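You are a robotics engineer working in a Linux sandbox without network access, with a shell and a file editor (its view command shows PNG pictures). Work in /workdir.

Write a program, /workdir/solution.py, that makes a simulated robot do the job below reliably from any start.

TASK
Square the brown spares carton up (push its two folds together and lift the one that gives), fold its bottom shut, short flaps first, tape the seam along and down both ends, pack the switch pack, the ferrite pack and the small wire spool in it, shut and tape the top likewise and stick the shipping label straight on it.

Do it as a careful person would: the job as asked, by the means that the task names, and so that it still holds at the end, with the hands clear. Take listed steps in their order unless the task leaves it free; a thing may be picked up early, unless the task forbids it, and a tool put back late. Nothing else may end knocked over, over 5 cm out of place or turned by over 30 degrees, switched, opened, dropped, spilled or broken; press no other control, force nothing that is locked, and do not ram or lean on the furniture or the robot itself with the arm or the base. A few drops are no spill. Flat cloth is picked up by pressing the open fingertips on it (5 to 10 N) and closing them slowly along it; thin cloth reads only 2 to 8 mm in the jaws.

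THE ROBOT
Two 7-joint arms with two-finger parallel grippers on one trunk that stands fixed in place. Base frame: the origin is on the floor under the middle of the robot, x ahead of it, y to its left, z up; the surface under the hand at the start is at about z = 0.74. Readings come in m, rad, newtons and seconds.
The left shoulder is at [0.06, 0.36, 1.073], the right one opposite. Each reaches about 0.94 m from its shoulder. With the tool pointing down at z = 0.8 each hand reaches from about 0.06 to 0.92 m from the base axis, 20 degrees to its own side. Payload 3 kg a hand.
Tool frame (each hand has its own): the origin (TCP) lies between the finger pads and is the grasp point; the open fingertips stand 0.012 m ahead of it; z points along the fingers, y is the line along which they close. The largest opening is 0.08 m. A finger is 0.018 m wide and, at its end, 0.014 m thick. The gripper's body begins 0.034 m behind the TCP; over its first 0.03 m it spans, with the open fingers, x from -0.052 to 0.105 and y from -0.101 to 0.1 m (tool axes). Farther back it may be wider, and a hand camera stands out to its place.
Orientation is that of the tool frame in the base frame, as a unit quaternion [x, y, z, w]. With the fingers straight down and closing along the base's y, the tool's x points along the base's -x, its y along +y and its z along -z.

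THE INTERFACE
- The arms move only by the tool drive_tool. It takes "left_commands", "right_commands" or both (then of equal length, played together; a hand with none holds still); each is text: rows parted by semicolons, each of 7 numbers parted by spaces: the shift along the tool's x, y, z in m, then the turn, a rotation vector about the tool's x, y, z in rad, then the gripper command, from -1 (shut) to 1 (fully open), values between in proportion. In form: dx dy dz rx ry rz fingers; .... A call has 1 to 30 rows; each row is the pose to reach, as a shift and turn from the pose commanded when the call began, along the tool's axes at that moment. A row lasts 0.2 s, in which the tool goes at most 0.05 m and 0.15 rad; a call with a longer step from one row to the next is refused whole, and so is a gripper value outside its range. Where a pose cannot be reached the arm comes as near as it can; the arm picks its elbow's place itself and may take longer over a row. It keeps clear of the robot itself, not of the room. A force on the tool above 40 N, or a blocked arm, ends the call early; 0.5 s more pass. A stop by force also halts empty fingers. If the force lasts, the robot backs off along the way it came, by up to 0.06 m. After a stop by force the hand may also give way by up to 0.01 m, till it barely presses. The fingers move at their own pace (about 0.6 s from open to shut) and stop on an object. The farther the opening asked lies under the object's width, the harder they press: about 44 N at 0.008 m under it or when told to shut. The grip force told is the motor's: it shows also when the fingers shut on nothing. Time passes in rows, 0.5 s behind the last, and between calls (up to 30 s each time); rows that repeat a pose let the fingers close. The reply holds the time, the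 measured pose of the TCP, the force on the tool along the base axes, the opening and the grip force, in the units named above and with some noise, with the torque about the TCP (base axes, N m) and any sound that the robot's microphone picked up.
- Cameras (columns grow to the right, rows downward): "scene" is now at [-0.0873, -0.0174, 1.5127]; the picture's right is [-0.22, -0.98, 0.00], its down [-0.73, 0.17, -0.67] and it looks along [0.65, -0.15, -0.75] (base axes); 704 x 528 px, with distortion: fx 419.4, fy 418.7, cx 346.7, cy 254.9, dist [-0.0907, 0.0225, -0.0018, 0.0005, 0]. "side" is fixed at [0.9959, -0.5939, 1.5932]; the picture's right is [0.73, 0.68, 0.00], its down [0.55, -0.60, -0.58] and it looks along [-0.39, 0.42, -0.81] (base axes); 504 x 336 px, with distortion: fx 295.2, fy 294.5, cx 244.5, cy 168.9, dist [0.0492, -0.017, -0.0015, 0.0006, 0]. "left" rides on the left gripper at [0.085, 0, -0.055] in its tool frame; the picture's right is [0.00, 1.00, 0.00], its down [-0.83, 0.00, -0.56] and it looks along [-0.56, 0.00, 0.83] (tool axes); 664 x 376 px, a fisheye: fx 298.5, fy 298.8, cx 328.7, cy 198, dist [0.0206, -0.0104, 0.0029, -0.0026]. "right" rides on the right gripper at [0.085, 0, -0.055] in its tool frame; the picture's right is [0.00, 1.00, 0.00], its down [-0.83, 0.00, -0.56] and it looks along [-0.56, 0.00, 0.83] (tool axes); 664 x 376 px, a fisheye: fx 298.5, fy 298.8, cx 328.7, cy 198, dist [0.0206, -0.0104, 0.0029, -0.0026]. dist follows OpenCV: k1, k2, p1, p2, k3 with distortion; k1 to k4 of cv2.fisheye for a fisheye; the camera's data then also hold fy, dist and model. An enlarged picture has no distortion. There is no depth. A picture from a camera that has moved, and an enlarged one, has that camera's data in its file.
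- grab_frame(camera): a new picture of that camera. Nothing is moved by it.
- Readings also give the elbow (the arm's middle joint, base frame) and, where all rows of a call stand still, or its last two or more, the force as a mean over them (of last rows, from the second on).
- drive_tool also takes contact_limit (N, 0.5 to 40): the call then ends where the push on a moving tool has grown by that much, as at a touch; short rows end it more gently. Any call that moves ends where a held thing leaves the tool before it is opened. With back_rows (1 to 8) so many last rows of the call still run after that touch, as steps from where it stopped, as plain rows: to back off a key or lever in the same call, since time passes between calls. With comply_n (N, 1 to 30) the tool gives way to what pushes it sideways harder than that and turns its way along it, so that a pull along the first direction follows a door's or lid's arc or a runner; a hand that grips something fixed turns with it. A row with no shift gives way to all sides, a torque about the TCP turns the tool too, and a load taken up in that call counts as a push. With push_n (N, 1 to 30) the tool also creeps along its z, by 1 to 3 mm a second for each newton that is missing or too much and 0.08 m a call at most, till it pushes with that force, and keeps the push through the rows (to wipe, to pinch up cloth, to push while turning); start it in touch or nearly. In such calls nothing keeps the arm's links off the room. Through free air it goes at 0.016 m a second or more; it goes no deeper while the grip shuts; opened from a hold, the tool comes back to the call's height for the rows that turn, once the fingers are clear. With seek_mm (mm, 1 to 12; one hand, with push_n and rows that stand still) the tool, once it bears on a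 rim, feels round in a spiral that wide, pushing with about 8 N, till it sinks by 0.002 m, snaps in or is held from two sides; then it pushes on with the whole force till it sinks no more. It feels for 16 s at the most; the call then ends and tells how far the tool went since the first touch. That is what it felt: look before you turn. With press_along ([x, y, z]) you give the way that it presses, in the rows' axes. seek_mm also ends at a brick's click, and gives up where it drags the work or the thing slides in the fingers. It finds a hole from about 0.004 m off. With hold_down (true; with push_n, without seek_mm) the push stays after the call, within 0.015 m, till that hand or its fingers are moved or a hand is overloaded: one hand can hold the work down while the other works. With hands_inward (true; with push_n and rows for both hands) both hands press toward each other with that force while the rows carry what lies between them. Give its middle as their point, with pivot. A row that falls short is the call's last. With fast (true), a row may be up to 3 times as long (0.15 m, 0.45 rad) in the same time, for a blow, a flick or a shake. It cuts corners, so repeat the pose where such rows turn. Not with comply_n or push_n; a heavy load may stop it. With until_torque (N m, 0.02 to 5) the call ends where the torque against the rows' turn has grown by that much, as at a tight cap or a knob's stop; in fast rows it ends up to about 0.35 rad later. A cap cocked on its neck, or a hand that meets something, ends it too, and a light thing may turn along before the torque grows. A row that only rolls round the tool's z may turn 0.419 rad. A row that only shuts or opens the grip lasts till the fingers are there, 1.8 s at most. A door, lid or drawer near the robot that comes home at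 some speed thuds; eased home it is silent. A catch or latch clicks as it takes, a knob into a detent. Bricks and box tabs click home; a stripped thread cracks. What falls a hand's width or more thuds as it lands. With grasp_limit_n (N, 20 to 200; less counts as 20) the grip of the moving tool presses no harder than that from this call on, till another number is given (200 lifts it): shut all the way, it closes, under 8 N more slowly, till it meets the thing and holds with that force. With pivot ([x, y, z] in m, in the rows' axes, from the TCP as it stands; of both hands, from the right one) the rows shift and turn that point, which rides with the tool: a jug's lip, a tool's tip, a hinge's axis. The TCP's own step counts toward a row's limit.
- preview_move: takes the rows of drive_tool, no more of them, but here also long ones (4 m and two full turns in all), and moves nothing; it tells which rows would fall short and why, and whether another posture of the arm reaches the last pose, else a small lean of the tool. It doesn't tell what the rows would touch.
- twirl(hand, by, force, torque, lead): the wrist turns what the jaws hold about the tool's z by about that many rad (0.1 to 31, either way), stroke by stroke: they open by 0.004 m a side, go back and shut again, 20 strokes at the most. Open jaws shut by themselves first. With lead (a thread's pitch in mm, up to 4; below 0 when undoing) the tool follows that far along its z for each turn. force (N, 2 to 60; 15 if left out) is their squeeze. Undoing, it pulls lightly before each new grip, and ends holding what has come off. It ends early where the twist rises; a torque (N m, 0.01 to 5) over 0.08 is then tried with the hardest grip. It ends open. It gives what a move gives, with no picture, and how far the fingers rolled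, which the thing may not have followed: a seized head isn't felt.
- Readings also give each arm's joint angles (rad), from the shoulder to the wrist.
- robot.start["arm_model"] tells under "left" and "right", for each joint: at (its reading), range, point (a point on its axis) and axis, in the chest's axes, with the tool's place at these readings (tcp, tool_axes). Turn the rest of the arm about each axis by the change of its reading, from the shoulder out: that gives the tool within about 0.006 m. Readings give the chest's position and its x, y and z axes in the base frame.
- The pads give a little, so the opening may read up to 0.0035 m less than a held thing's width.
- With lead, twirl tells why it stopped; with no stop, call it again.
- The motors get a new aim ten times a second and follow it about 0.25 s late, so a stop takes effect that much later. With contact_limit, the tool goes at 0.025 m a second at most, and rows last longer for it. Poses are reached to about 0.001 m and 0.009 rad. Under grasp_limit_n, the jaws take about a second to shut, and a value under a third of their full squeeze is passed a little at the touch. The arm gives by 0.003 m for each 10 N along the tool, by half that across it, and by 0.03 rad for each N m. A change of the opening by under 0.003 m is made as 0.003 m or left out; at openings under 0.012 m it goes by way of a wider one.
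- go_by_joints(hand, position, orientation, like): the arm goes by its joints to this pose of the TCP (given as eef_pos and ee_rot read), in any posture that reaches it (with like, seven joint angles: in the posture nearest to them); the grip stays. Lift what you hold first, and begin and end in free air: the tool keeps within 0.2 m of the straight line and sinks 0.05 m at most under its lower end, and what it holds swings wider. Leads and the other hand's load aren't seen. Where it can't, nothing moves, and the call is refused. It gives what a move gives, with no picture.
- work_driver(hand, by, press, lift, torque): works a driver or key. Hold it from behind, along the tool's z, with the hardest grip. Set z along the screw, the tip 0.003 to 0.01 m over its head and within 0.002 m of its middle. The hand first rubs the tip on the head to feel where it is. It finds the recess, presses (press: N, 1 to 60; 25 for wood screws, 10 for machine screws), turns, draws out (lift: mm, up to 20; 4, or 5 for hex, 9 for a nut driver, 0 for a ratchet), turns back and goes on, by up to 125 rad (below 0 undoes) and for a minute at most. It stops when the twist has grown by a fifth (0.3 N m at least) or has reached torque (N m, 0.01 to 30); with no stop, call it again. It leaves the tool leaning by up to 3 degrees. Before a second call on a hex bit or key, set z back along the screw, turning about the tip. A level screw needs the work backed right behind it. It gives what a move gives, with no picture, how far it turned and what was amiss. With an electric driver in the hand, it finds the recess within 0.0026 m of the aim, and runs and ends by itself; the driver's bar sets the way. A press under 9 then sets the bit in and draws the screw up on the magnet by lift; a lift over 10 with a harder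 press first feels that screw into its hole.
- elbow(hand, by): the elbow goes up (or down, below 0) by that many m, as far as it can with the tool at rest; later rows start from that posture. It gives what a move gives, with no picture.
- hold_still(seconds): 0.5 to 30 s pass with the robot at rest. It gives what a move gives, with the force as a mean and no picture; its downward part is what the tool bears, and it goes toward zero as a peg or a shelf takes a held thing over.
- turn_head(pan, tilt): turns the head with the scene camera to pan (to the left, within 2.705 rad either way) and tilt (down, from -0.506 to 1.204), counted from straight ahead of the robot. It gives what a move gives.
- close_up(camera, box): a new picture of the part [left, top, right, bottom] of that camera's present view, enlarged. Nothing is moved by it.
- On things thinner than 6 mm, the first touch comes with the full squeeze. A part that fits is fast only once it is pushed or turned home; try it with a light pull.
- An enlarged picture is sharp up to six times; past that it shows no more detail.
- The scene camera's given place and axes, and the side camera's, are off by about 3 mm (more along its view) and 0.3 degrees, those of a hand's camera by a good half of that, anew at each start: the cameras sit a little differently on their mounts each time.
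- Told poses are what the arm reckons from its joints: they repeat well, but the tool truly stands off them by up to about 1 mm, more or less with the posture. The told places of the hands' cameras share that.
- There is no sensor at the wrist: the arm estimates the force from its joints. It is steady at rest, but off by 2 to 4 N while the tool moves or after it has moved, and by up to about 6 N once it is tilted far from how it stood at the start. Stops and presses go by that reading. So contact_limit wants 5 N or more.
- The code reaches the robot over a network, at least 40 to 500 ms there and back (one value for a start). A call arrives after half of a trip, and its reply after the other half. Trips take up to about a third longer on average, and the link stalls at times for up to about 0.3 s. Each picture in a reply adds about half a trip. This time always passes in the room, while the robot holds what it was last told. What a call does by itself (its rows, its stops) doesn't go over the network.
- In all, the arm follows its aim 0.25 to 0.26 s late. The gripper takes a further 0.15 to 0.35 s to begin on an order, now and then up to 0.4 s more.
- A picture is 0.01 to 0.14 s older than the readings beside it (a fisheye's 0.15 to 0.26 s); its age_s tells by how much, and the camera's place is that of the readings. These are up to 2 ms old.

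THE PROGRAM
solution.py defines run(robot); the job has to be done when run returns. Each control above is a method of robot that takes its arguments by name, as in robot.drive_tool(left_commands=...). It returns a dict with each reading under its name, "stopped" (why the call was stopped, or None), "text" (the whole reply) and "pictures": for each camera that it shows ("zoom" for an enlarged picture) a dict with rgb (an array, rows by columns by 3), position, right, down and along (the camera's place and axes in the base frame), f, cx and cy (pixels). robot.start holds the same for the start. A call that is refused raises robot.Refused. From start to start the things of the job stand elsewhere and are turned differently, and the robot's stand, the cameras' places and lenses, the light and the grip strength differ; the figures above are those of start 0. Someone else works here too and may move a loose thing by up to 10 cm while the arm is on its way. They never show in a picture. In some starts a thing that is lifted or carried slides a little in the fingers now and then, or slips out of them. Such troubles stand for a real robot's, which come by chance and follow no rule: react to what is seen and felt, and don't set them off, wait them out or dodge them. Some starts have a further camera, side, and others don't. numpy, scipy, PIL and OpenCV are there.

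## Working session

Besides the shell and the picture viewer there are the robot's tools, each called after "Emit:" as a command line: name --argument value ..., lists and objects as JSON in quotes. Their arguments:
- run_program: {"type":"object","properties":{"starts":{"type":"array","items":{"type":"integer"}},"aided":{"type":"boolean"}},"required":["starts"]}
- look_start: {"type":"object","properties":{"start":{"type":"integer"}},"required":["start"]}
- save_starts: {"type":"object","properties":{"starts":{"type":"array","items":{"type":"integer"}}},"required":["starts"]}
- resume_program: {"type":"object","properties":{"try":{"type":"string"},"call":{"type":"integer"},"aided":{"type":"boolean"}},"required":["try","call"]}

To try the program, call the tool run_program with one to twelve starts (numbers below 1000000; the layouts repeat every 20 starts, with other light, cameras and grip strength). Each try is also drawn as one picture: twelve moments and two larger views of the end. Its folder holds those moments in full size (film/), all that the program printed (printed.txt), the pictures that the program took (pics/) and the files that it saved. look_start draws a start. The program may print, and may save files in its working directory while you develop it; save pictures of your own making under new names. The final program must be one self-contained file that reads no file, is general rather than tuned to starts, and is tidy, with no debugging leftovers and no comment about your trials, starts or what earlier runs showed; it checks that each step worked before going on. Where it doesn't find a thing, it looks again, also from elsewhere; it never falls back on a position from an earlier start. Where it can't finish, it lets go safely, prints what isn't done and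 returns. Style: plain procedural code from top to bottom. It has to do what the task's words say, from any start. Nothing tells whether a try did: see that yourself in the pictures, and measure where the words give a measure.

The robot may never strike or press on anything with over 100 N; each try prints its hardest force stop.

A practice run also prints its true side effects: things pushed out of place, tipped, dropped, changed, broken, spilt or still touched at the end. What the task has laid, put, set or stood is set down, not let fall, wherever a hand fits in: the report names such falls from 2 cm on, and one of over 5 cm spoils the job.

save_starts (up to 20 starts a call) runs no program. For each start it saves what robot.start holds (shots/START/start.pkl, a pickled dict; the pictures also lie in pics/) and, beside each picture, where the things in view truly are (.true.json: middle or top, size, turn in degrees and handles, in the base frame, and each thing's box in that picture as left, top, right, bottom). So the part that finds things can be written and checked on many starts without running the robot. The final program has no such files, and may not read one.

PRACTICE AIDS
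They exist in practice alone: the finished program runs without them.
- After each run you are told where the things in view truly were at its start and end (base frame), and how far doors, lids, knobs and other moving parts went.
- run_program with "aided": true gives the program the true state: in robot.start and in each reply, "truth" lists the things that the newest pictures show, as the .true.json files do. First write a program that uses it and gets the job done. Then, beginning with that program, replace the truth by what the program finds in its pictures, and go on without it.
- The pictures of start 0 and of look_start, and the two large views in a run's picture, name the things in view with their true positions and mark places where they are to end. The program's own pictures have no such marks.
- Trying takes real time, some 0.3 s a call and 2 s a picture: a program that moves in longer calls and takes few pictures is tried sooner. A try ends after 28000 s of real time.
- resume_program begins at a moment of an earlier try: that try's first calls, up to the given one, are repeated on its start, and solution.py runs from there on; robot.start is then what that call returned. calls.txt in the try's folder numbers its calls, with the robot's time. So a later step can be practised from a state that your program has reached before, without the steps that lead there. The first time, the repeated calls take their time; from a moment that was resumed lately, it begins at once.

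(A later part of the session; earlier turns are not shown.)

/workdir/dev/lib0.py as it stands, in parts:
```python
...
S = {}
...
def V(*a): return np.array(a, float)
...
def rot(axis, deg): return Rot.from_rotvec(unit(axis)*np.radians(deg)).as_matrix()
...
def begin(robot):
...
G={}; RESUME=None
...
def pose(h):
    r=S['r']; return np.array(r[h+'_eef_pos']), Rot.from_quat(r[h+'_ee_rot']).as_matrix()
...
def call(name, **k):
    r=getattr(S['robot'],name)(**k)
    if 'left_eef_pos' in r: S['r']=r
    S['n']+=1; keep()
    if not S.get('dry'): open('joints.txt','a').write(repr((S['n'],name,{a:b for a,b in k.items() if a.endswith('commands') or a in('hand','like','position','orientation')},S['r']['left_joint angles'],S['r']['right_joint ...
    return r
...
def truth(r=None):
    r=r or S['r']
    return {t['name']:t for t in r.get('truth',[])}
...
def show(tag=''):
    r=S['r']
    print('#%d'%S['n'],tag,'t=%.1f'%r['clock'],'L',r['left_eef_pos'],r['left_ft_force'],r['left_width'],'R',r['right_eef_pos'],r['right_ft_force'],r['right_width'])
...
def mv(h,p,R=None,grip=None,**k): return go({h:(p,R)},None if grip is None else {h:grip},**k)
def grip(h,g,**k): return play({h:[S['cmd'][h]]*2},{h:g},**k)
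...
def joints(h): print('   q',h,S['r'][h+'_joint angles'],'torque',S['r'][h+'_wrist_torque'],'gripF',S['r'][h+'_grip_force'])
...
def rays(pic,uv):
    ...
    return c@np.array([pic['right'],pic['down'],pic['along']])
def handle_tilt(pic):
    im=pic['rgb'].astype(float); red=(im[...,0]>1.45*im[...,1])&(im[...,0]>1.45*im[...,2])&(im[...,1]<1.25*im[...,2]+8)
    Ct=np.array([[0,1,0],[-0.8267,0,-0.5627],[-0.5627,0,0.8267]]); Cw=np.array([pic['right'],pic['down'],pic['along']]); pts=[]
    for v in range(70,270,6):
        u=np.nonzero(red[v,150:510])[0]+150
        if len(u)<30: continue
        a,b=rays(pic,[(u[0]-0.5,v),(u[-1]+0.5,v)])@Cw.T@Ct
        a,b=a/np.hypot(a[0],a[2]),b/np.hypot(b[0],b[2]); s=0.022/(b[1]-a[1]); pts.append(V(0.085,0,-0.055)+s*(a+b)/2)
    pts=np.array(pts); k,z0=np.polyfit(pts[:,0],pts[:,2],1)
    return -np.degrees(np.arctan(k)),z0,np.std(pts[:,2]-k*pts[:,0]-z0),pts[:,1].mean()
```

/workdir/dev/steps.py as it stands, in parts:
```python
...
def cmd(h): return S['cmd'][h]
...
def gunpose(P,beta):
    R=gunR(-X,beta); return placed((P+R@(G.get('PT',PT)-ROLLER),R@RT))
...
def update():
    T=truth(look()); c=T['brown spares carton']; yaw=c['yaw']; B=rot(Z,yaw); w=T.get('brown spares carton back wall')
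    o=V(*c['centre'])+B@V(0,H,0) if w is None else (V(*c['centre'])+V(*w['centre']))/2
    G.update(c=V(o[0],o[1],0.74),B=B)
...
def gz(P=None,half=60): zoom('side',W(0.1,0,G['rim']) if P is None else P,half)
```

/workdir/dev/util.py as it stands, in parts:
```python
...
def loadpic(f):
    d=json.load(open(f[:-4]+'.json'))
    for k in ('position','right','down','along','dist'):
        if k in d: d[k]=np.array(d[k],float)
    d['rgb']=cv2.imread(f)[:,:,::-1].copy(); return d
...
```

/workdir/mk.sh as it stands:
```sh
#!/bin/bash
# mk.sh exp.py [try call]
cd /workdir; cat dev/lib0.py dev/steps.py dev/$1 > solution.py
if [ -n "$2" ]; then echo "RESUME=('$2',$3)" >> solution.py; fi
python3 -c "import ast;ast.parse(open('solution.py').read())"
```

```bash
cd /workdir; cat dev/steps.py; cat dev/e26.py; cat dev/e20.py
```

```text
H=0.0767; L=0.1117; HANDS=('left','right')
def up(p,d): return p[0]+d*Z,p[1]
def back(p,d): return p[0]-d*p[1][:,2],p[1]
def cmd(h): return S['cmd'][h]
def W(*p): return G['c']+G['B']@V(*p)
def placed(p): return W(*p[0]),G['B']@p[1]
def grips(gl,gr): return play({h:[cmd(h)]*2 for h in HANDS},{'left':gl,'right':gr})
def sync():
    for h in HANDS: S['cmd'][h]=pose(h)
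def flap(out,a,r,along=0.0):
    s,c=sc(a); short=abs(out[0])>0.5
    hinge=(G['rim']-0.004*short)*Z+out*(L if short else H)+along*(Y if short else X)
    n=c*out+s*Z
    return hinge+r*(c*Z-s*out)+0.00175*n,n
def tip(P,n,R):
    d=R.T@(-n); return P-R@V(0.008*np.tanh(4*d[0]),0,0.012),R

def edge(y,z,side,l):
    R=lean(side*Y,l); return placed((V(0,y,z)-R@V(-0.0088,0,0.012),R))
def open_up():
    go({'left':edge(0.12,0.07,1,0),'right':edge(-0.272,0.07,-1,0)},{'left':-1,'right':-1})
    go({'left':edge(0.12,0.003,1,6),'right':edge(-0.27,0.008,-1,4)},step=0.015)
    def at(t):
        s,c=sc(t); d=np.interp(t,[10,40],[0,0.003])+max(0,0.034-0.068*c/max(s,0.1))
        return edge(0.105+d,0.003,1,6),edge(-0.105-0.15*c-np.interp(t,[10,40],[0,0.002]),0.003+0.15*s,-1,4)
    go({'left':at(2)[0],'right':at(2)[1]},step=0.004); show('clamp')
    for A in (np.arange(3,31,1.5),range(33,61,3),range(63,94,3),range(88,54,-5)):
        play({'left':[at(t)[0] for t in A],'right':[at(t)[1] for t in A]}); show(A[-1]); look()
    mv('right',cmd('right')[0]+G['B']@V(0,-0.05,0),step=0.02)
    go({'left':up(cmd('left'),0.2),'right':up(cmd('right'),0.15)})

def stand_up(c,yaw):
    B=G['B']; T=truth(look()); f=T['brown spares carton back bottom flap']; th=T['brown spares carton left wall']['now']
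    B=rot(Z,T['brown spares carton']['yaw']+90)
    off=0.085; P=V(*f['pivot'])+B@V(-0.057,off,0)
    RV=lean(Y,30); Rp=lambda a:B@rot(Y,a-90)@RV
    mv('right',V(0.45,-0.5,1.05))
    mv('left',P+B@V(-0.05,0.03,0.10),Rp(50),0.3)
    mv('left',P+B@V(-0.05,0.0,0.005),Rp(35)); joints('left')
    mv('left',P,step=0.02)
    mv('left',P+V(0.02,0,0.08),grip=-1,step=0.012); show(); look()
    mv('left',P+V(0.07,0.03,0.20),B@RV,step=0.03); show(); look()
    G.update(c=c,B=rot(Z,yaw),rim=0.167,th=th)
    s,k=sc(th); at=lambda z:placed(((H*k-off,H*s,z),lean(-X,30)))
    mv('left',*at(0.29),step=0.03); mv('left',*at(0.245),step=0.02); mv('left',*at(0.21),contact_limit=5); show(); look()
    G['r']=pose('left')[0][2]-0.74-0.167; print('pinch radius',G['r']); joints('left')

def square():
    th=G['th']; r=G['r']; off=0.085
    R={1:lean(-X,30),-1:lean(X,15)}
    def fl(side,a,t):
        s,c=sc(a); st,ct=sc(t); q=r if side>0 else 0.056
        return placed(((side*(H*ct-off),side*(H*st+q*s),0.167+q*c),rot(X,-side*a)@R[side]))
    mv('right',W(0.05,-0.2,0.33),G['B']@lean(-Y,0),0.6)
    mv('right',*up(fl(-1,0,th),0.06)); mv('right',*fl(-1,0,th),step=0.02); joints('right')
    grip('right',-1); show(); look()
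    def seq(Ls):
        go({'left':[fl(1,*a) for a in Ls],'right':[fl(-1,*a) for a in Ls]},step=0.012); show(Ls[-1]); look()
    seq([(a,th+a*0.4) for a in range(10,41,10)]+[(40,t) for t in range(75,138,10)]+[(40,137)])
    seq([(40,t) for t in range(130,89,-10)]+[(a,90) for a in range(50,81,10)]+[(a,90) for a in (70,60,50,44)])
    grips(-0.3,-0.3)
    go({h:[back(cmd(h),0.05),up(back(cmd(h),0.05),0.06)] for h in HANDS}); look()

def close_flaps():
    B=G['B']; rim=G['rim']
    n=unit(V(-1,1,0)); RL=lean(n,35); RR=lean(-n,8)
    r=lambda a:np.interp(a,[0,80],[0.062,0.052])
    tl=lambda a:placed(touch(*flap(-X,a,r(a)),RL)); trr=lambda a:placed(touch(*flap(X,a,r(a)),RR))
    go({'left':up(tl(-15),0.06),'right':up(trr(-15),0.06)},{'left':-1,'right':-1})
    go({'left':tl(-15),'right':trr(-15)},step=0.02)
    A=list(range(-10,91,5))+[90]
    play({'left':[tl(a) for a in A],'right':[trr(a) for a in A]}); show('short'); look()
    go({'left':[tl(a) for a in (75,55,35)],'right':[trr(a) for a in (75,55,35)]},step=0.015); look()
    go({'left':up(tl(35),0.06),'right':up(trr(35),0.06)})

def long_flaps():
    B=G['B']; rim=G['rim']
    RL=lean(Y,45); RR=lean(-Y,35)
    tl=lambda a:placed(tip(*flap(Y,a,np.interp(a,[-50,45,90],[0.066,0.056,0.03]),-0.04),RL))
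    p=tl(-55)[0]
    mv('left',p+B@V(0,0.05,0.09),B@RL,grip=1); joints('left')
    RA=lean(-Y,21,-X); hold=lambda h:placed((V(0.068,-0.042,rim-0.002+h)-RA@V(0,-0.03,0.012),RA))
    repose('right',*hold(0.11),[-0.9,0.6,1.3,2.54,-1.3,0.6,-0.15]); look()
    mv('right',*hold(0.08),0.5); mv('right',*hold(0.02),step=0.015); mv('right',*hold(-0.002),step=0.01); show('hold'); look(); joints('right')
    go({'left':[(p+B@V(0,0.04,0.01),None),(p+B@V(0,0.02,0),None)]},step=0.025); joints('left')
    play({'left':[tl(a) for a in range(-55,86,5)]}); show('left flap'); joints('left')
    mv('left',tl(85)[0]-0.007*Z,step=0.004); show(); look()
    sync(); mv('right',*hold(0.09))
    trr=lambda a:placed(tip(*flap(-Y,a,np.interp(a,[-50,45,90],[0.066,0.056,0.04]),0.04),RR))
    p=trr(-55)[0]; go({'right':[placed(((0.04,-0.17,rim+0.12),RR)),(p+B@V(0,-0.04,0.02),B@RR),(p+B@V(0,-0.02,0),B@RR)]},{'right':0},step=0.03)
    play({'right':[trr(a) for a in range(-55,86,5)]}); mv('right',trr(85)[0]-0.007*Z,step=0.004); show('right flap'); look(); joints('right')
    take_over()
def take_over():
    update(); sync(); go({'left':[holder(-0.04,0.045,0.004),holder(-0.04,0.02,0.007),holder(-0.045,-0.009,0.007),holder(-0.045,-0.009,-0.002)]},step=0.006); show('both'); joints('left')
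    sync(); go({'right':[up(cmd('right'),0.01),(cmd('right')[0]+G['B']@V(0,-0.05,0.10),None)]}); show(); update()
def holder(u,v,h): return placed(tip(V(u,v,G['rim']+0.00175+h),Z,lean(Y,45)))

PT=V(-0.042,-0.017,0); RT=tool(-Z,Y); ROLLER=V(0.1425,-0.051,-0.001)
def gunpose(P,beta):
    R=gunR(-X,beta); return placed((P+R@(G.get('PT',PT)-ROLLER),R@RT))
def gun_truth():
    call('grab_frame',camera='right'); t=truth(call('close_up',camera='right',box=[180,0,480,376])).get('red tape gun')
    print('   gun',t and (t['centre'],t['yaw'],t['tilt'])); return t
def update():
    T=truth(look()); c=T['brown spares carton']; yaw=c['yaw']; B=rot(Z,yaw); w=T.get('brown spares carton back wall')
    o=V(*c['centre'])+B@V(0,H,0) if w is None else (V(*c['centre'])+V(*w['centre']))/2
    G.update(c=V(o[0],o[1],0.74),B=B)
def fetch_gun(near,yaw):
    Rg=rot(Z,yaw); P=near+Rg@PT; G['gun']=(P,Rg@RT)
    mv('right',P+0.26*Z,Rg@RT,0.3); joints('right')
    mv('right',P+0.08*Z,Rg@RT); mv('right',P,step=0.02); grip('right',-1); show()
    for p in [(P+0.05*Z,None),(P+0.2*Z,None),gunpose(V(0.14,-0.1,G['rim']+0.05),0),gunpose(V(0.14,0,G['rim']+0.05),0)]:
        if mv('right',*p,step=0.03)['stopped']: return False
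    show(); joints('right'); return True
def regrip(centre):
    p,R=pose('right'); G['PT']=RT@R.T@(p-V(*centre)); print('PT',G['PT'])
def gz(P=None,half=60): zoom('side',W(0.1,0,G['rim']) if P is None else P,half)
def run(robot):
    begin(robot); S['cmd']['right']=(pose('right')[0],cmd('right')[1]); rim=G['rim']
    fetch_gun(V(0.55,-0.449,0.769),13); call('grab_frame',camera='right'); update()
    z=rim+0.00175+0.012; b=-10
    mv('right',*gunpose(V(0.1,0,z+0.02),b)); gz()
    for d in (0.004,0.0,-0.002,-0.004,-0.006):
        mv('right',*gunpose(V(0.1,0,z+d),b),step=0.005); show(d)
        if force('right')[2]>9: break
    gz(); look()
    mv('left',*holder(-0.045,-0.009,0.007),step=0.005); go({'left':[holder(-0.045,0.055,0.007),holder(-0.045,0.055,-0.002)]},step=0.015); show(); look()
    mv('right',*gunpose(V(0.02,0,z+d),b),step=0.008); show(); gz(); look()
    mv('right',*gunpose(V(0.02,0,z+0.02),b),step=0.008); show(); gz(); look()
def run(robot):
    begin(robot)
    c=truth(robot.start)['brown spares carton']; o=V(*c['centre'][:2],0.74)
    G.update(c=o,B=rot(Z,c['yaw']+90))
    open_up()
    stand_up(V(max(0.46,o[0]-0.04),o[1]-0.05,0.74),0)
    square()
    close_flaps()
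    fetch_gun(o+V(0.04,-0.4,0))
```

View /workdir/start0/pics/000_scene.png

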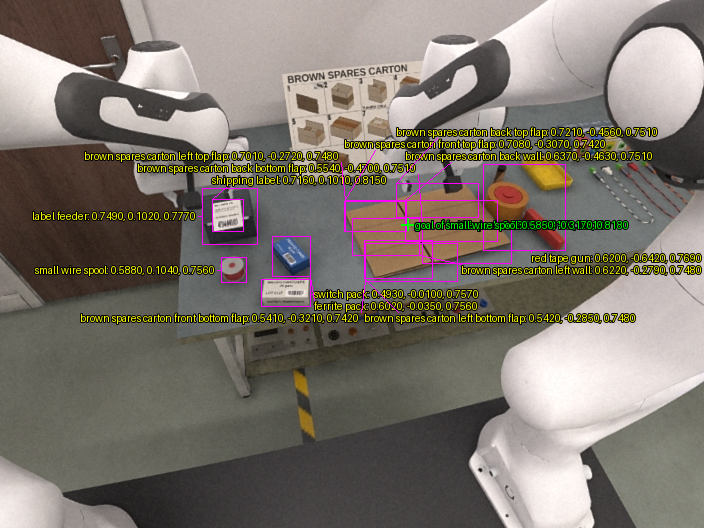

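```bash
cd /workdir; ls runs | tail -15; cat runs/042_start16/printed.txt; cat runs/040_start16/calls.txt | cut -c1-110 | tail -30; cat shots/16/*scene*.true.json 2>/dev/null | head -c 3000; ls shots/16 shots/16/pics
```

```text
028_start11
029_start11
030_start11
031_start16
032_start16
033_start16
034_start16
035_start16
036_start16
037_start16
038_start16
039_start16
040_start16
041_start16
042_start16
   q right [-1.981, 0.766, 1.878, 2.342, -0.789, 1.216, 0.122] torque [-0.03, -0.05, -0.04] gripF 0.1
#70  t=139.6 L [0.4194, -0.1146, 0.9232] [-0.8, 3.9, 18.4] 0.08 R [0.5107, -0.4756, 0.7704] [0.4, 1.5, 4.8] 0.022
#74  t=149.7 L [0.4195, -0.1146, 0.9232] [-1.2, 3.8, 18.7] 0.08 R [0.6395, -0.1055, 1.1414] [1.0, -1.7, -1.2] 0.022
   q right [-1.077, 0.995, 1.529, 2.028, 0.81, 0.756, 1.169] torque [-0.49, 0.32, 0.35] gripF 25.6
  look#76  ([0.463, -0.187, 0.861], 1.0, 90) bb=84 bt=-0 bw=92 fb=90 lb=90 lt=-1 lw=88 rb=90 rw=88
#80 0.004 t=154.6 L [0.4195, -0.1146, 0.9232] [-1.0, 3.9, 18.4] 0.08 R [0.6317, -0.1078, 1.1007] [2.9, -0.1, 2.6] 0.022
#81 0.0 t=155.9 L [0.4195, -0.1146, 0.9232] [-0.8, 3.9, 18.2] 0.08 R [0.6317, -0.1078, 1.0965] [4.0, 0.2, 3.3] 0.022
#82 -0.002 t=157.3 L [0.4195, -0.1146, 0.9232] [-0.8, 4.1, 18.2] 0.08 R [0.6318, -0.1081, 1.0959] [4.6, -1.2, 8.0] 0.022
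#83 -0.004 t=158.6 L [0.4196, -0.1145, 0.9232] [-0.7, 4.1, 18.4] 0.08 R [0.6322, -0.1083, 1.0956] [5.1, -1.6, 11.4] 0.022
  look#86  ([0.463, -0.187, 0.861], 1.0, 90) bb=90 bt=-0 bw=92 fb=90 lb=90 lt=-1 lw=88 rb=90 rt=1 rw=88
   !! left off by 0.0064
#88  t=163.4 L [0.4191, -0.0543, 0.9228] [-2.8, 0.4, 21.8] 0.08 R [0.6311, -0.1074, 1.093] [1.5, -0.4, 6.3] 0.022
  look#89  ([0.442, -0.145, 0.861], -12.0, 90) bb=90 bt=10 bw=89 fb=90 lb=90 lt=-1 lw=91 rb=90 rw=91
#90  t=166.9 L [0.4191, -0.0529, 0.9223] [-3.8, 3.6, 22.4] 0.08 R [0.5553, -0.1115, 1.0963] [9.6, -2.6, 13.2] 0.0236
  look#93  ([0.442, -0.143, 0.861], -12.0, 90) bb=90 bt=11 bw=89 fb=90 lb=90 lt=-1 lw=91 rb=90 rw=91
#94  t=169.9 L [0.4189, -0.0538, 0.9229] [-3.9, 2.0, 22.6] 0.08 R [0.5518, -0.1092, 1.1161] [1.7, -0.9, -3.5] 0.022
  look#97  ([0.442, -0.144, 0.861], -12.0, 90) bb=90 bt=11 bw=89 fb=90 lb=90 lt=-1 lw=91 rb=90 rw=91
50 97.7 s drive_tool
51 99.7 s drive_tool
52 101.4 s drive_tool
53 101.6 s grab_frame
54 103.7 s drive_tool
55 110.2 s drive_tool
56 111.8 s drive_tool
57 112.0 s grab_frame
58 113.7 s drive_tool
59 116.4 s drive_tool
60 123.0 s drive_tool
61 124.5 s drive_tool
62 124.8 s grab_frame
63 125.1 s grab_frame
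64 128.8 s drive_tool
65 130.5 s drive_tool
66 130.7 s grab_frame
67 134.2 s drive_tool
68 136.1 s drive_tool
69 138.1 s drive_tool
70 139.6 s drive_tool
71 141.1 s drive_tool
72 143.3 s drive_tool
73 147.6 s drive_tool
74 149.5 s drive_tool
75 149.8 s grab_frame
76 150.1 s grab_frame
77 150.5 s close_up
78 150.8 s grab_frame
79 151.2 s grab_frame
shots/16:
pics
start.pkl

shots/16/pics:
000_left.json
000_left.png
000_left.true.json
000_right.json
000_right.png
000_right.true.json
000_scene.json
000_scene.png
000_scene.true.json
000_side.json
000_side.png
000_side.true.json
```

```bash
cd /workdir; ls runs/042_start16/pics runs/042_start16 | head -70; cat dev/sheet.py; cat dev/t5.py; cat dev/util.py
```

```text
runs/042_start16:
calls.txt
film
film.png
joints.txt
pics
printed.txt
solution.py
states.pkl

runs/042_start16/pics:
089_scene.json
089_scene.png
100_right.json
100_right.png
101_scene.json
101_scene.png
103_side.json
103_side.png
104_zoom.json
104_zoom.png
110_side.json
110_side.png
111_zoom.json
111_zoom.png
112_scene.json
112_scene.png
115_scene.json
115_scene.png
117_side.json
117_side.png
118_zoom.json
118_zoom.png
119_scene.json
119_scene.png
121_side.json
121_side.png
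122_zoom.json
122_zoom.png
123_scene.json
123_scene.png
from util import *
# usage: sheet.py glob cols scale
fs=[]
for g in sys.argv[3:]: fs+=sorted(glob.glob(g))
ims=[]
for f in fs:
    i=cv2.imread(f)[:,:,::-1].copy(); cv2.putText(i,os.path.basename(f)[:-4],(5,22),0,0.8,(255,255,0),2); ims.append(i)
sheet(ims,int(sys.argv[1]),'/workdir/pics/a.png',float(sys.argv[2]))
from caps import *
import sys
run=sys.argv[1]; PT=V(*eval(sys.argv[2])); RT=tool(-Z,Y)
J={}
for l in open(f'../runs/{run}/joints.txt'):
    n,name,k,ql,qr=eval(l); J[n]=(name,qr)
Zs=[n for n in J if J[n][0]=='close_up']; ims=[]
for n,f in zip(Zs,sorted(glob.glob(f'../runs/{run}/pics/*zoom.png'))):
    pic=loadpic(f); T=frames('right',np.array(J[n][1]))[7]; R=T[:3,:3]@RT.T; o=T[:3,3]-R@PT; im=cv2.resize(pic['rgb'],None,fx=1.5,fy=1.5)
    a=np.linspace(0,2*np.pi,40)
    def circ(x,y,r,z,col):
        P=o+np.stack([x+r*np.cos(a),y+r*np.sin(a),z+0*a],1)@R.T; cv2.polylines(im,[((proj(pic,P)+0.5)*1.5*16).astype(np.int32)],True,col,1,cv2.LINE_AA,4)
    for z in (-0.024,0.024): circ(0.1425,-0.051,0.012,z,(0,255,0)); circ(0.037,0.009,0.054,z,(0,255,255)); circ(0.131,-0.025,0.001,z,(255,0,255))
    print(n,(o+R@V(0.1425,-0.051,0)).round(4)); ims.append(im)
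sheet(ims,2,'/workdir/pics/a.png')
import sys,json,glob,pickle
sys.path.insert(0,'/workdir/dev')
from lib0 import *
def loadpic(f):
    d=json.load(open(f[:-4]+'.json'))
    for k in ('position','right','down','along','dist'):
        if k in d: d[k]=np.array(d[k],float)
    d['rgb']=cv2.imread(f)[:,:,::-1].copy(); return d
def starttruth(i):
    T={}
    for f in glob.glob(f'/workdir/shots/{i}/pics/*.true.json'):
        for t in json.load(open(f))['things']: T[t['name']]=t
    return T
def ortho(pic,o,ex,ey,w,h,res):
    # picture of the plane through o; columns along ex, rows along ey
    u,v=np.meshgrid((np.arange(w)-w/2)*res,(np.arange(h)-h/2)*res)
    P=o+u[...,None]*ex+v[...,None]*ey
    m=proj(pic,P.reshape(-1,3)).reshape(h,w,2).astype(np.float32)
    return cv2.remap(pic['rgb'],m[...,0],m[...,1],cv2.INTER_LINEAR)
def sheet(ims,cols,out,scale=1):
    h=max(i.shape[0] for i in ims); w=max(i.shape[1] for i in ims)
    rows=(len(ims)+cols-1)//cols
    I=np.zeros((rows*h,cols*w,3),np.uint8)
    for j,i in enumerate(ims): I[j//cols*h:j//cols*h+i.shape[0],j%cols*w:j%cols*w+i.shape[1]]=i
    if scale!=1: I=cv2.resize(I,None,fx=scale,fy=scale,interpolation=cv2.INTER_AREA)
    cv2.imwrite(out,I[:,:,::-1])
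```

```bash
cd /workdir/dev; python3 sheet.py 2 1.3 "../runs/042_start16/pics/*zoom.png"; ls ../runs/*/pics/*zoom.png | head -50
```

```text
../runs/002_start0/pics/004_zoom.png
../runs/002_start0/pics/005_zoom.png
../runs/002_start0/pics/006_zoom.png
../runs/002_start0/pics/009_zoom.png
../runs/002_start0/pics/013_zoom.png
../runs/003_start0/pics/003_zoom.png
../runs/003_start0/pics/008_zoom.png
../runs/003_start0/pics/011_zoom.png
../runs/003_start0/pics/015_zoom.png
../runs/003_start0/pics/018_zoom.png
../runs/003_start0/pics/023_zoom.png
../runs/006_start11/pics/012_zoom.png
../runs/006_start11/pics/014_zoom.png
../runs/008_start11/pics/024_zoom.png
../runs/008_start11/pics/026_zoom.png
../runs/009_start11/pics/027_zoom.png
../runs/009_start11/pics/031_zoom.png
../runs/009_start11/pics/034_zoom.png
../runs/009_start11/pics/037_zoom.png
../runs/009_start11/pics/040_zoom.png
../runs/010_start11/pics/028_zoom.png
../runs/010_start11/pics/033_zoom.png
../runs/010_start11/pics/041_zoom.png
../runs/010_start11/pics/045_zoom.png
../runs/010_start11/pics/053_zoom.png
../runs/010_start11/pics/057_zoom.png
../runs/010_start11/pics/065_zoom.png
../runs/010_start11/pics/069_zoom.png
../runs/011_start11/pics/029_zoom.png
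../runs/011_start11/pics/032_zoom.png
../runs/011_start11/pics/043_zoom.png
../runs/011_start11/pics/046_zoom.png
../runs/011_start11/pics/057_zoom.png
../runs/011_start11/pics/060_zoom.png
../runs/012_start11/pics/028_zoom.png
../runs/012_start11/pics/042_zoom.png
../runs/014_start11/pics/058_zoom.png
../runs/014_start11/pics/064_zoom.png
../runs/014_start11/pics/074_zoom.png
../runs/015_start11/pics/116_zoom.png
../runs/016_start11/pics/158_zoom.png
../runs/017_start11/pics/136_zoom.png
../runs/017_start11/pics/147_zoom.png
../runs/017_start11/pics/149_zoom.png
../runs/018_start11/pics/005_zoom.png
../runs/018_start11/pics/008_zoom.png
../runs/019_start11/pics/081_zoom.png
../runs/020_start11/pics/082_zoom.png
../runs/021_start11/pics/085_zoom.png
../runs/022_start11/pics/099_zoom.png
```

View /workdir/pics/a.png

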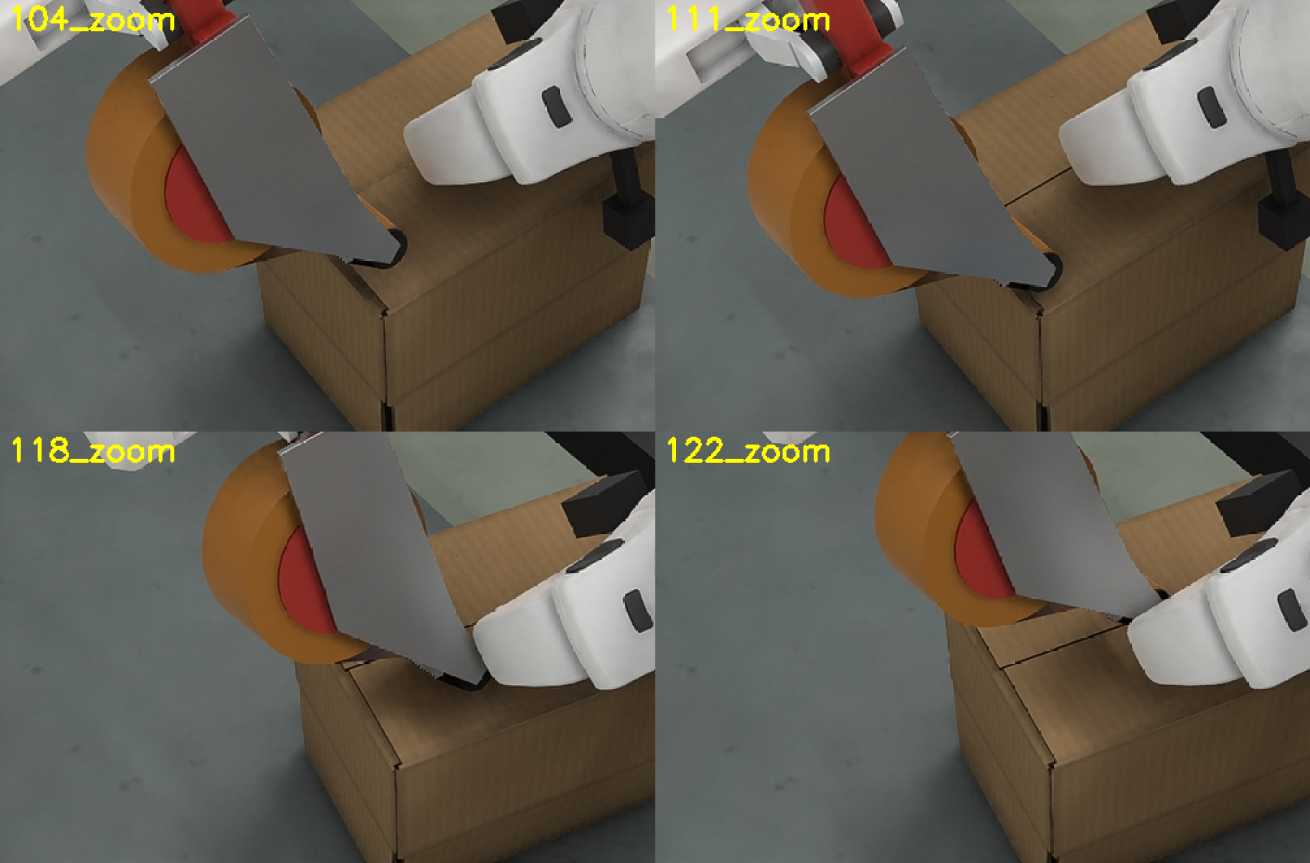

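```bash
cd /workdir/dev; python3 sheet.py 3 0.9 "../runs/003_start0/pics/*zoom.png" "../runs/006_start11/pics/*zoom.png" "../runs/008_start11/pics/024*zoom.png"
```

```text
(no output)
```

View /workdir/pics/a.png

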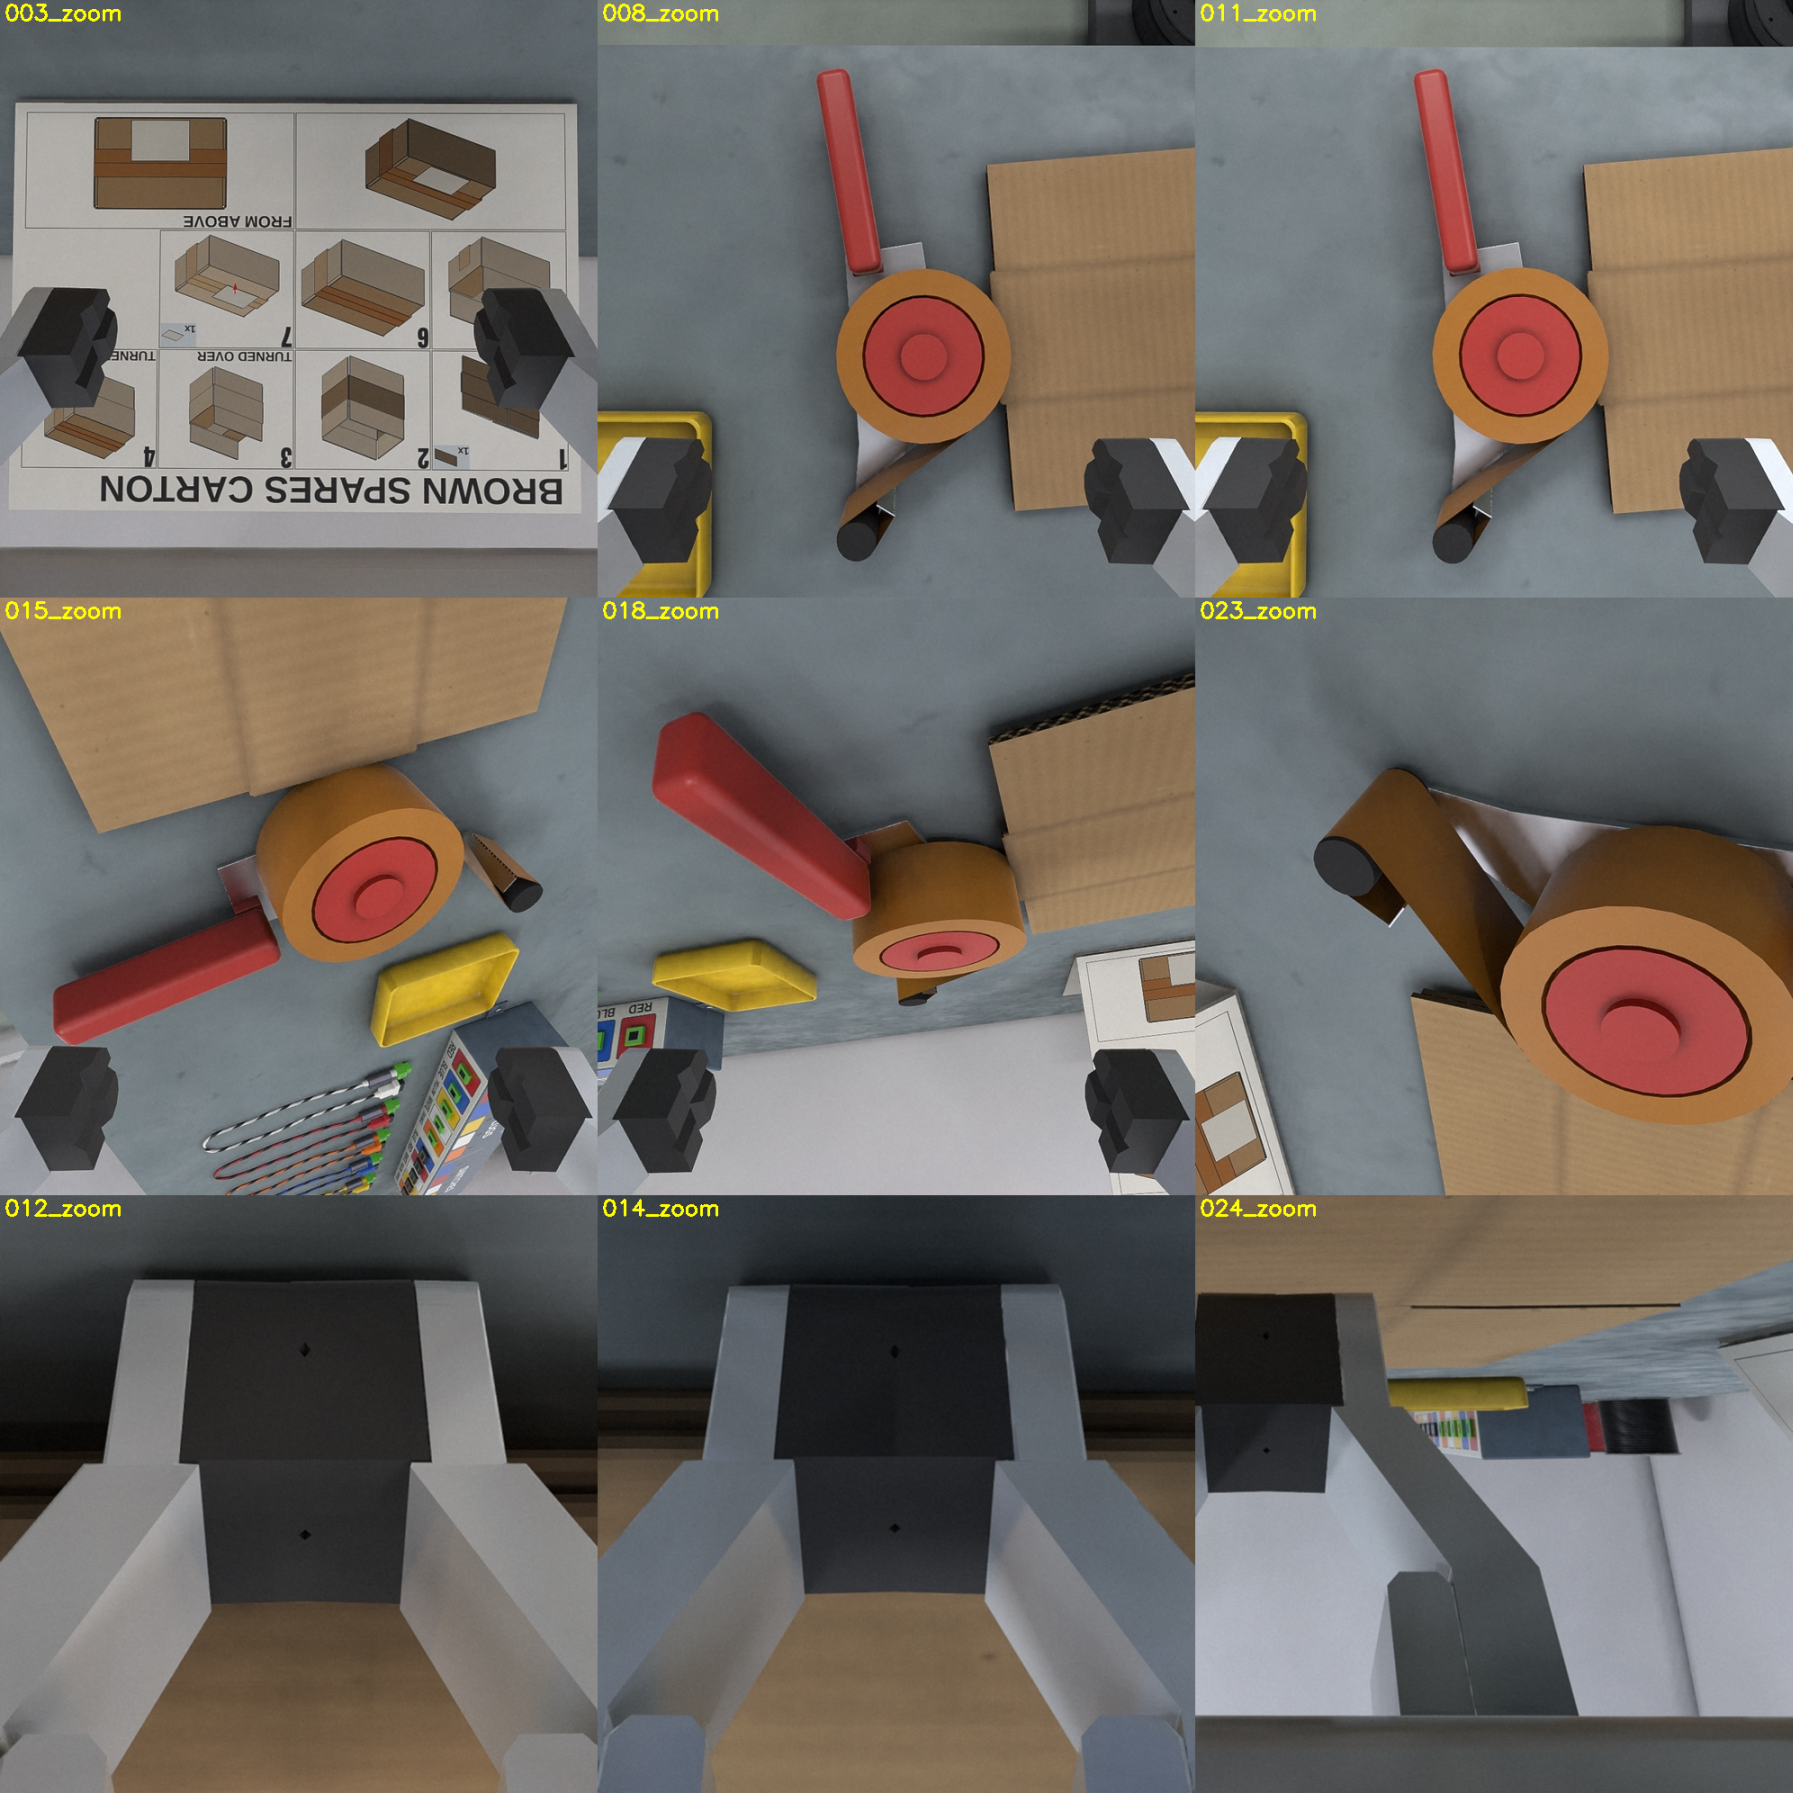

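```bash
cd /workdir; cat dev/e6.py; cat runs/011_start11/printed.txt | cut -c1-220; cat dev/e25.py; cat runs/041_start16/printed.txt | cut -c1-220
```

```text
def run(robot):
    begin(robot)
    B,o=G['B'],G['o']
    W=lambda *p:o+B@V(*p)
    for d in (0.005,0.005,0.01,0.01,0.03):
        mv('right',S['cmd']['right'][0]+B@V(0,-d,0),step=0.01); show(); look()
    mv('left',S['cmd']['left'][0]+B@V(0,0,0.2)); show(); look()
    call('hold_still',seconds=10); look()
    # flap stiffness: press the back bottom flap down
    T=truth(look()); f=T['brown spares carton back bottom flap']; print(f)
    c=V(*f['centre'])
    mv('right',S['cmd']['right'][0]+V(0,0,0.1))
    pv=V(*f['pivot'])
    mv('right',pv+B@V(-0.06,0,0.04),B@DOWN)
    for z in (0.016,0.010,0.0,-0.01,-0.02,-0.03):
        mv('right',pv+B@V(-0.06,0,z),step=0.01); call('hold_still',seconds=0.5); show(z); look()
    mv('right',pv+B@V(-0.06,0,0.04),step=0.02); look()
   >> ['stopped in row 2 (right hand): the force on the to']
#17 20 t=35.2 L [0.4499, 0.3001, 1.05] [1.4, 0.0, 0.4] 0.0 R [0.5094, -0.1313, 0.9467] [-1.0, 1.2, -1.4] 0.0218
[0.01   0.035  0.0216]
#18  t=36.9 L [0.4496, 0.3002, 1.0501] [1.5, 0.0, 0.3] 0.0 R [0.5097, -0.13, 0.9462] [-3.5, 0.8, 12.5] 0.0218
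#20  t=44.1 L [0.4497, 0.3001, 1.0501] [0.8, 0.5, 0.4] 0.0 R [0.4399, -0.1254, 0.9457] [0.1, 2.9, 9.9] 0.0218
   q right [0.094, 0.19, -0.007, 2.63, 1.719, 1.524, -0.052] torque [-0.4, -0.23, 0.06] gripF 27.2
#23  t=47.5 L [0.45, 0.3001, 1.05] [0.9, -0.2, 0.3] 0.0 R [0.439, -0.1263, 0.977] [0.2, 1.7, -3.3] 0.0218
  look#26  ([0.528, -0.166, 0.742], -94.0, 0) bb=0 bw=178 fb=-0 ft=0 lb=0 lt=0 lw=2 rb=-0 rw=2
   >> ['stopped in row 2 (right hand): the force on the to']
#29 -20 t=55.2 L [0.4499, 0.3001, 1.05] [1.2, -0.4, 0.9] 0.0 R [0.5953, -0.1375, 0.9241] [-0.2, 2.4, -2.0] 0.0218
[-0.03    0.035   0.0225]
#30  t=56.9 L [0.4498, 0.3002, 1.05] [1.3, -0.4, 0.8] 0.0 R [0.5967, -0.1368, 0.9232] [4.0, 2.2, 9.1] 0.0218
#32  t=63.2 L [0.4498, 0.3002, 1.05] [1.3, -0.4, 0.9] 0.0 R [0.5473, -0.1336, 0.9229] [4.0, -0.1, 10.4] 0.0218
   q right [0.047, 0.44, 0.003, 2.29, 1.679, 1.517, 0.763] torque [-0.75, 0.19, -0.1] gripF 27.0
#35  t=66.6 L [0.45, 0.3001, 1.05] [1.3, -0.3, 0.9] 0.0 R [0.5451, -0.1334, 0.9541] [-0.4, 1.5, -1.9] 0.0218
  look#38  ([0.5, -0.158, 0.742], -83.0, 0) bb=0 bt=0 bw=178 fb=0 ft=0 lb=0 lt=0 lw=2 rt=-0
   >> ['stopped in row 2 (right hand): the force on the to']
#41 45 t=74.8 L [0.4498, 0.3001, 1.05] [1.0, 0.0, 0.8] 0.0 R [0.4542, -0.1267, 0.9143] [-0.7, 2.4, -0.3] 0.0218
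[0.03   0.035  0.0197]
#42  t=76.5 L [0.4497, 0.3002, 1.0501] [1.1, 0.1, 0.8] 0.0 R [0.4545, -0.1265, 0.9121] [-1.0, 3.8, 7.4] 0.0218
#44  t=83.6 L [0.4498, 0.3001, 1.0501] [1.0, 0.4, 0.5] 0.0 R [0.3848, -0.1221, 0.911] [-0.3, 3.7, 5.4] 0.0222
   q right [0.063, 0.227, 0.044, 2.744, 1.742, 1.531, -0.651] torque [-0.63, -0.65, -0.28] gripF 27.0
#47  t=87.1 L [0.45, 0.3001, 1.05] [1.2, 0.4, -0.1] 0.0 R [0.3842, -0.1225, 0.9442] [0.0, 1.5, -3.1] 0.0218
  look#50  ([0.5, -0.158, 0.742], -83.0, 0) bb=0 bw=178 fb=0 ft=0 lb=0 lt=0 lw=2 rb=-0 rw=2
def run(robot):
    begin(robot); S['cmd']['right']=(pose('right')[0],cmd('right')[1]); regrip((0.658,-0.101,1.09)); update(); rim=G['rim']
    xw=L+0.00175+0.012; b=-25
    mv('right',*gunpose(V(xw+0.015,0,rim+0.03),b)); mv('right',*gunpose(V(xw+0.012,0,rim-0.045),b),step=0.02); show(); gz()
    for d in (0.004,0.002,0,-0.002,-0.004):
        mv('right',*gunpose(V(xw+d,0,rim-0.045),b),step=0.005); show(d)
        if force('right')[0]>6: break
    gz(); look()
    mv('right',*gunpose(V(xw+d,0,rim),b),step=0.01); show(); gz(); look()
    r=0.012+d
    go({'right':[gunpose(V(L+0.00175+r*sc(a)[1],0,rim+0.00175+r*sc(a)[0]),b) for a in range(0,91,15)]+[gunpose(V(0.07,0,rim+0.00175+r),-10)]},step=0.005); show(); gz(); look()
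PT [-0.0453 -0.0178  0.0069]
  look#76  ([0.463, -0.187, 0.861], 1.0, 90) bb=84 bw=92 fb=90 ft=2 lb=90 lt=-1 lw=88 rb=90 rw=88
#78  t=154.0 L [0.4195, -0.1146, 0.9232] [-1.0, 4.0, 18.4] 0.08 R [0.712, -0.1139, 1.0177] [1.5, -0.2, -0.6] 0.022
#81 0.004 t=156.3 L [0.4195, -0.1146, 0.9232] [-0.6, 4.2, 18.5] 0.08 R [0.7041, -0.1144, 1.0182] [2.6, -1.0, -1.0] 0.022
#82 0.002 t=157.6 L [0.4195, -0.1146, 0.9232] [-0.6, 4.2, 18.7] 0.08 R [0.7024, -0.1146, 1.0182] [2.2, -0.5, -1.7] 0.022
#83 0 t=159.0 L [0.4195, -0.1146, 0.9232] [-1.1, 4.5, 19.0] 0.08 R [0.7, -0.1144, 1.0181] [2.1, 0.3, -0.9] 0.022
#84 -0.002 t=160.3 L [0.4195, -0.1146, 0.9232] [-0.9, 4.3, 18.7] 0.08 R [0.6987, -0.1146, 1.0182] [3.1, 0.2, -1.4] 0.022
#85 -0.004 t=161.6 L [0.4195, -0.1147, 0.9232] [-1.0, 4.0, 18.7] 0.08 R [0.6973, -0.1147, 1.0179] [4.9, -0.4, -2.0] 0.022
  look#88  ([0.463, -0.187, 0.861], 1.0, 90) bb=84 bt=-0 bw=92 fb=90 ft=2 lb=90 lt=-1 lw=88 rb=90 rw=88
#89  t=164.8 L [0.4195, -0.1146, 0.9232] [-0.9, 4.2, 18.8] 0.08 R [0.6969, -0.1139, 1.0633] [3.8, -1.2, -1.0] 0.022
  look#92  ([0.463, -0.187, 0.861], 1.0, 90) bb=84 bt=-0 bw=92 fb=90 ft=2 lb=90 lt=-1 lw=88 rb=90 rw=88
#93  t=171.2 L [0.4195, -0.1146, 0.9232] [-1.6, 5.1, 19.1] 0.08 R [0.6034, -0.1164, 1.0966] [7.8, -0.8, -0.9] 0.027
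  look#96  ([0.463, -0.187, 0.861], 1.0, 90) bb=84 bt=-0 bw=92 fb=90 ft=2 lb=90 lt=-1 lw=88 rb=90 rw=88
```

```bash
cd /workdir; python3 - <<'E'
import re
s=open('dev/lib0.py').read()
i=s.index('def handle_tilt')
s=s[:i]+'''def handle_tilt(pic):
    im=cv2.blur(pic['rgb'].astype(float),(3,3)); red=(im[...,0]>1.45*im[...,1])&(im[...,0]>1.45*im[...,2])&(im[...,1]<1.25*im[...,2]+8)
    Ct=np.array([[0,1,0],[-0.8267,0,-0.5627],[-0.5627,0,0.8267]]); Cw=np.array([pic['right'],pic['down'],pic['along']]); pts=[]; c=int(pic['cx'])
    for v in range(70,270,6):
        if not red[v,c] or red[v,c:].all() or red[v,:c].all(): continue
        u1=c+np.argmin(red[v,c:]); u0=c-np.argmin(red[v,c::-1])
        if u1-u0<30: continue
        a,b=rays(pic,[(u0+0.5,v),(u1-0.5,v)])@Cw.T@Ct
        a,b=a/np.hypot(a[0],a[2]),b/np.hypot(b[0],b[2]); s=0.022/(b[1]-a[1]); pts.append(V(0.085,0,-0.055)+s*(a+b)/2)
    if len(pts)<8: return None
    pts=np.array(pts); k,z0=np.polyfit(pts[:,0],pts[:,2],1)
    return np.round([-np.degrees(np.arctan(k)),z0,np.std(pts[:,2]-k*pts[:,0]-z0),pts[:,1].mean()],4)
'''
open('dev/lib0.py','w').write(s)
E
cat > dev/e27.py <<'E'
def ht(tag):
    r=call('grab_frame',camera='right'); print('  tilt',tag,handle_tilt(r['pictures']['right']),S['r']['right_width'],S['r']['right_wrist_torque'])
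def gt():
    r=call('close_up',camera='side',box=G['box']); t=truth(r).get('red tape gun'); print('   gun',t and (t['centre'],t['yaw'],t['tilt']),list(truth(r))[:20] if not t else '')
def run(robot):
    begin(robot); S['cmd']['right']=(pose('right')[0],cmd('right')[1]); rim=G['rim']
    Rg=rot(Z,13); P=V(0.55,-0.449,0.769)+Rg@V(-0.046,-0.017,0); R=Rg@RT
    mv('right',P+0.26*Z,R,0.3); mv('right',P+0.08*Z); mv('right',P,step=0.02); show()
    mv('right',P-0.02*Z,contact_limit=6,step=0.003); show('touch')
    z=pose('right')[0][2]
    mv('right',V(P[0],P[1],z+0.0005),step=0.003); show(); grip('right',-1); show(); ht('table')
    G['PT']=V(-0.046,-0.017,z+0.0005-0.769)
    P=cmd('right')[0]
    mv('right',P+0.03*Z,step=0.01); show(); ht('low'); call('hold_still',seconds=3); ht('low+3')
    mv('right',P+0.2*Z,step=0.03); show(); ht('high')
    mv('right',*gunpose(V(0.14,-0.1,rim+0.05),0),step=0.03); ht('upright'); joints('right')
    mv('right',*gunpose(V(0.15,0,rim+0.05),-10),step=0.03); ht('over'); show(); gz(); update()
E
./mk.sh e27.py 040_start16 66; cd dev; python3 - <<'E'
from util import *
for f in sorted(glob.glob('../runs/04[02]_start16/pics/*right.png')): print(f,handle_tilt(loadpic(f)))
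E
```

```text
../runs/040_start16/pics/103_right.png [14.552  -0.0151  0.0001  0.0004]
../runs/042_start16/pics/100_right.png [12.062  -0.0118  0.0005  0.0002]
```

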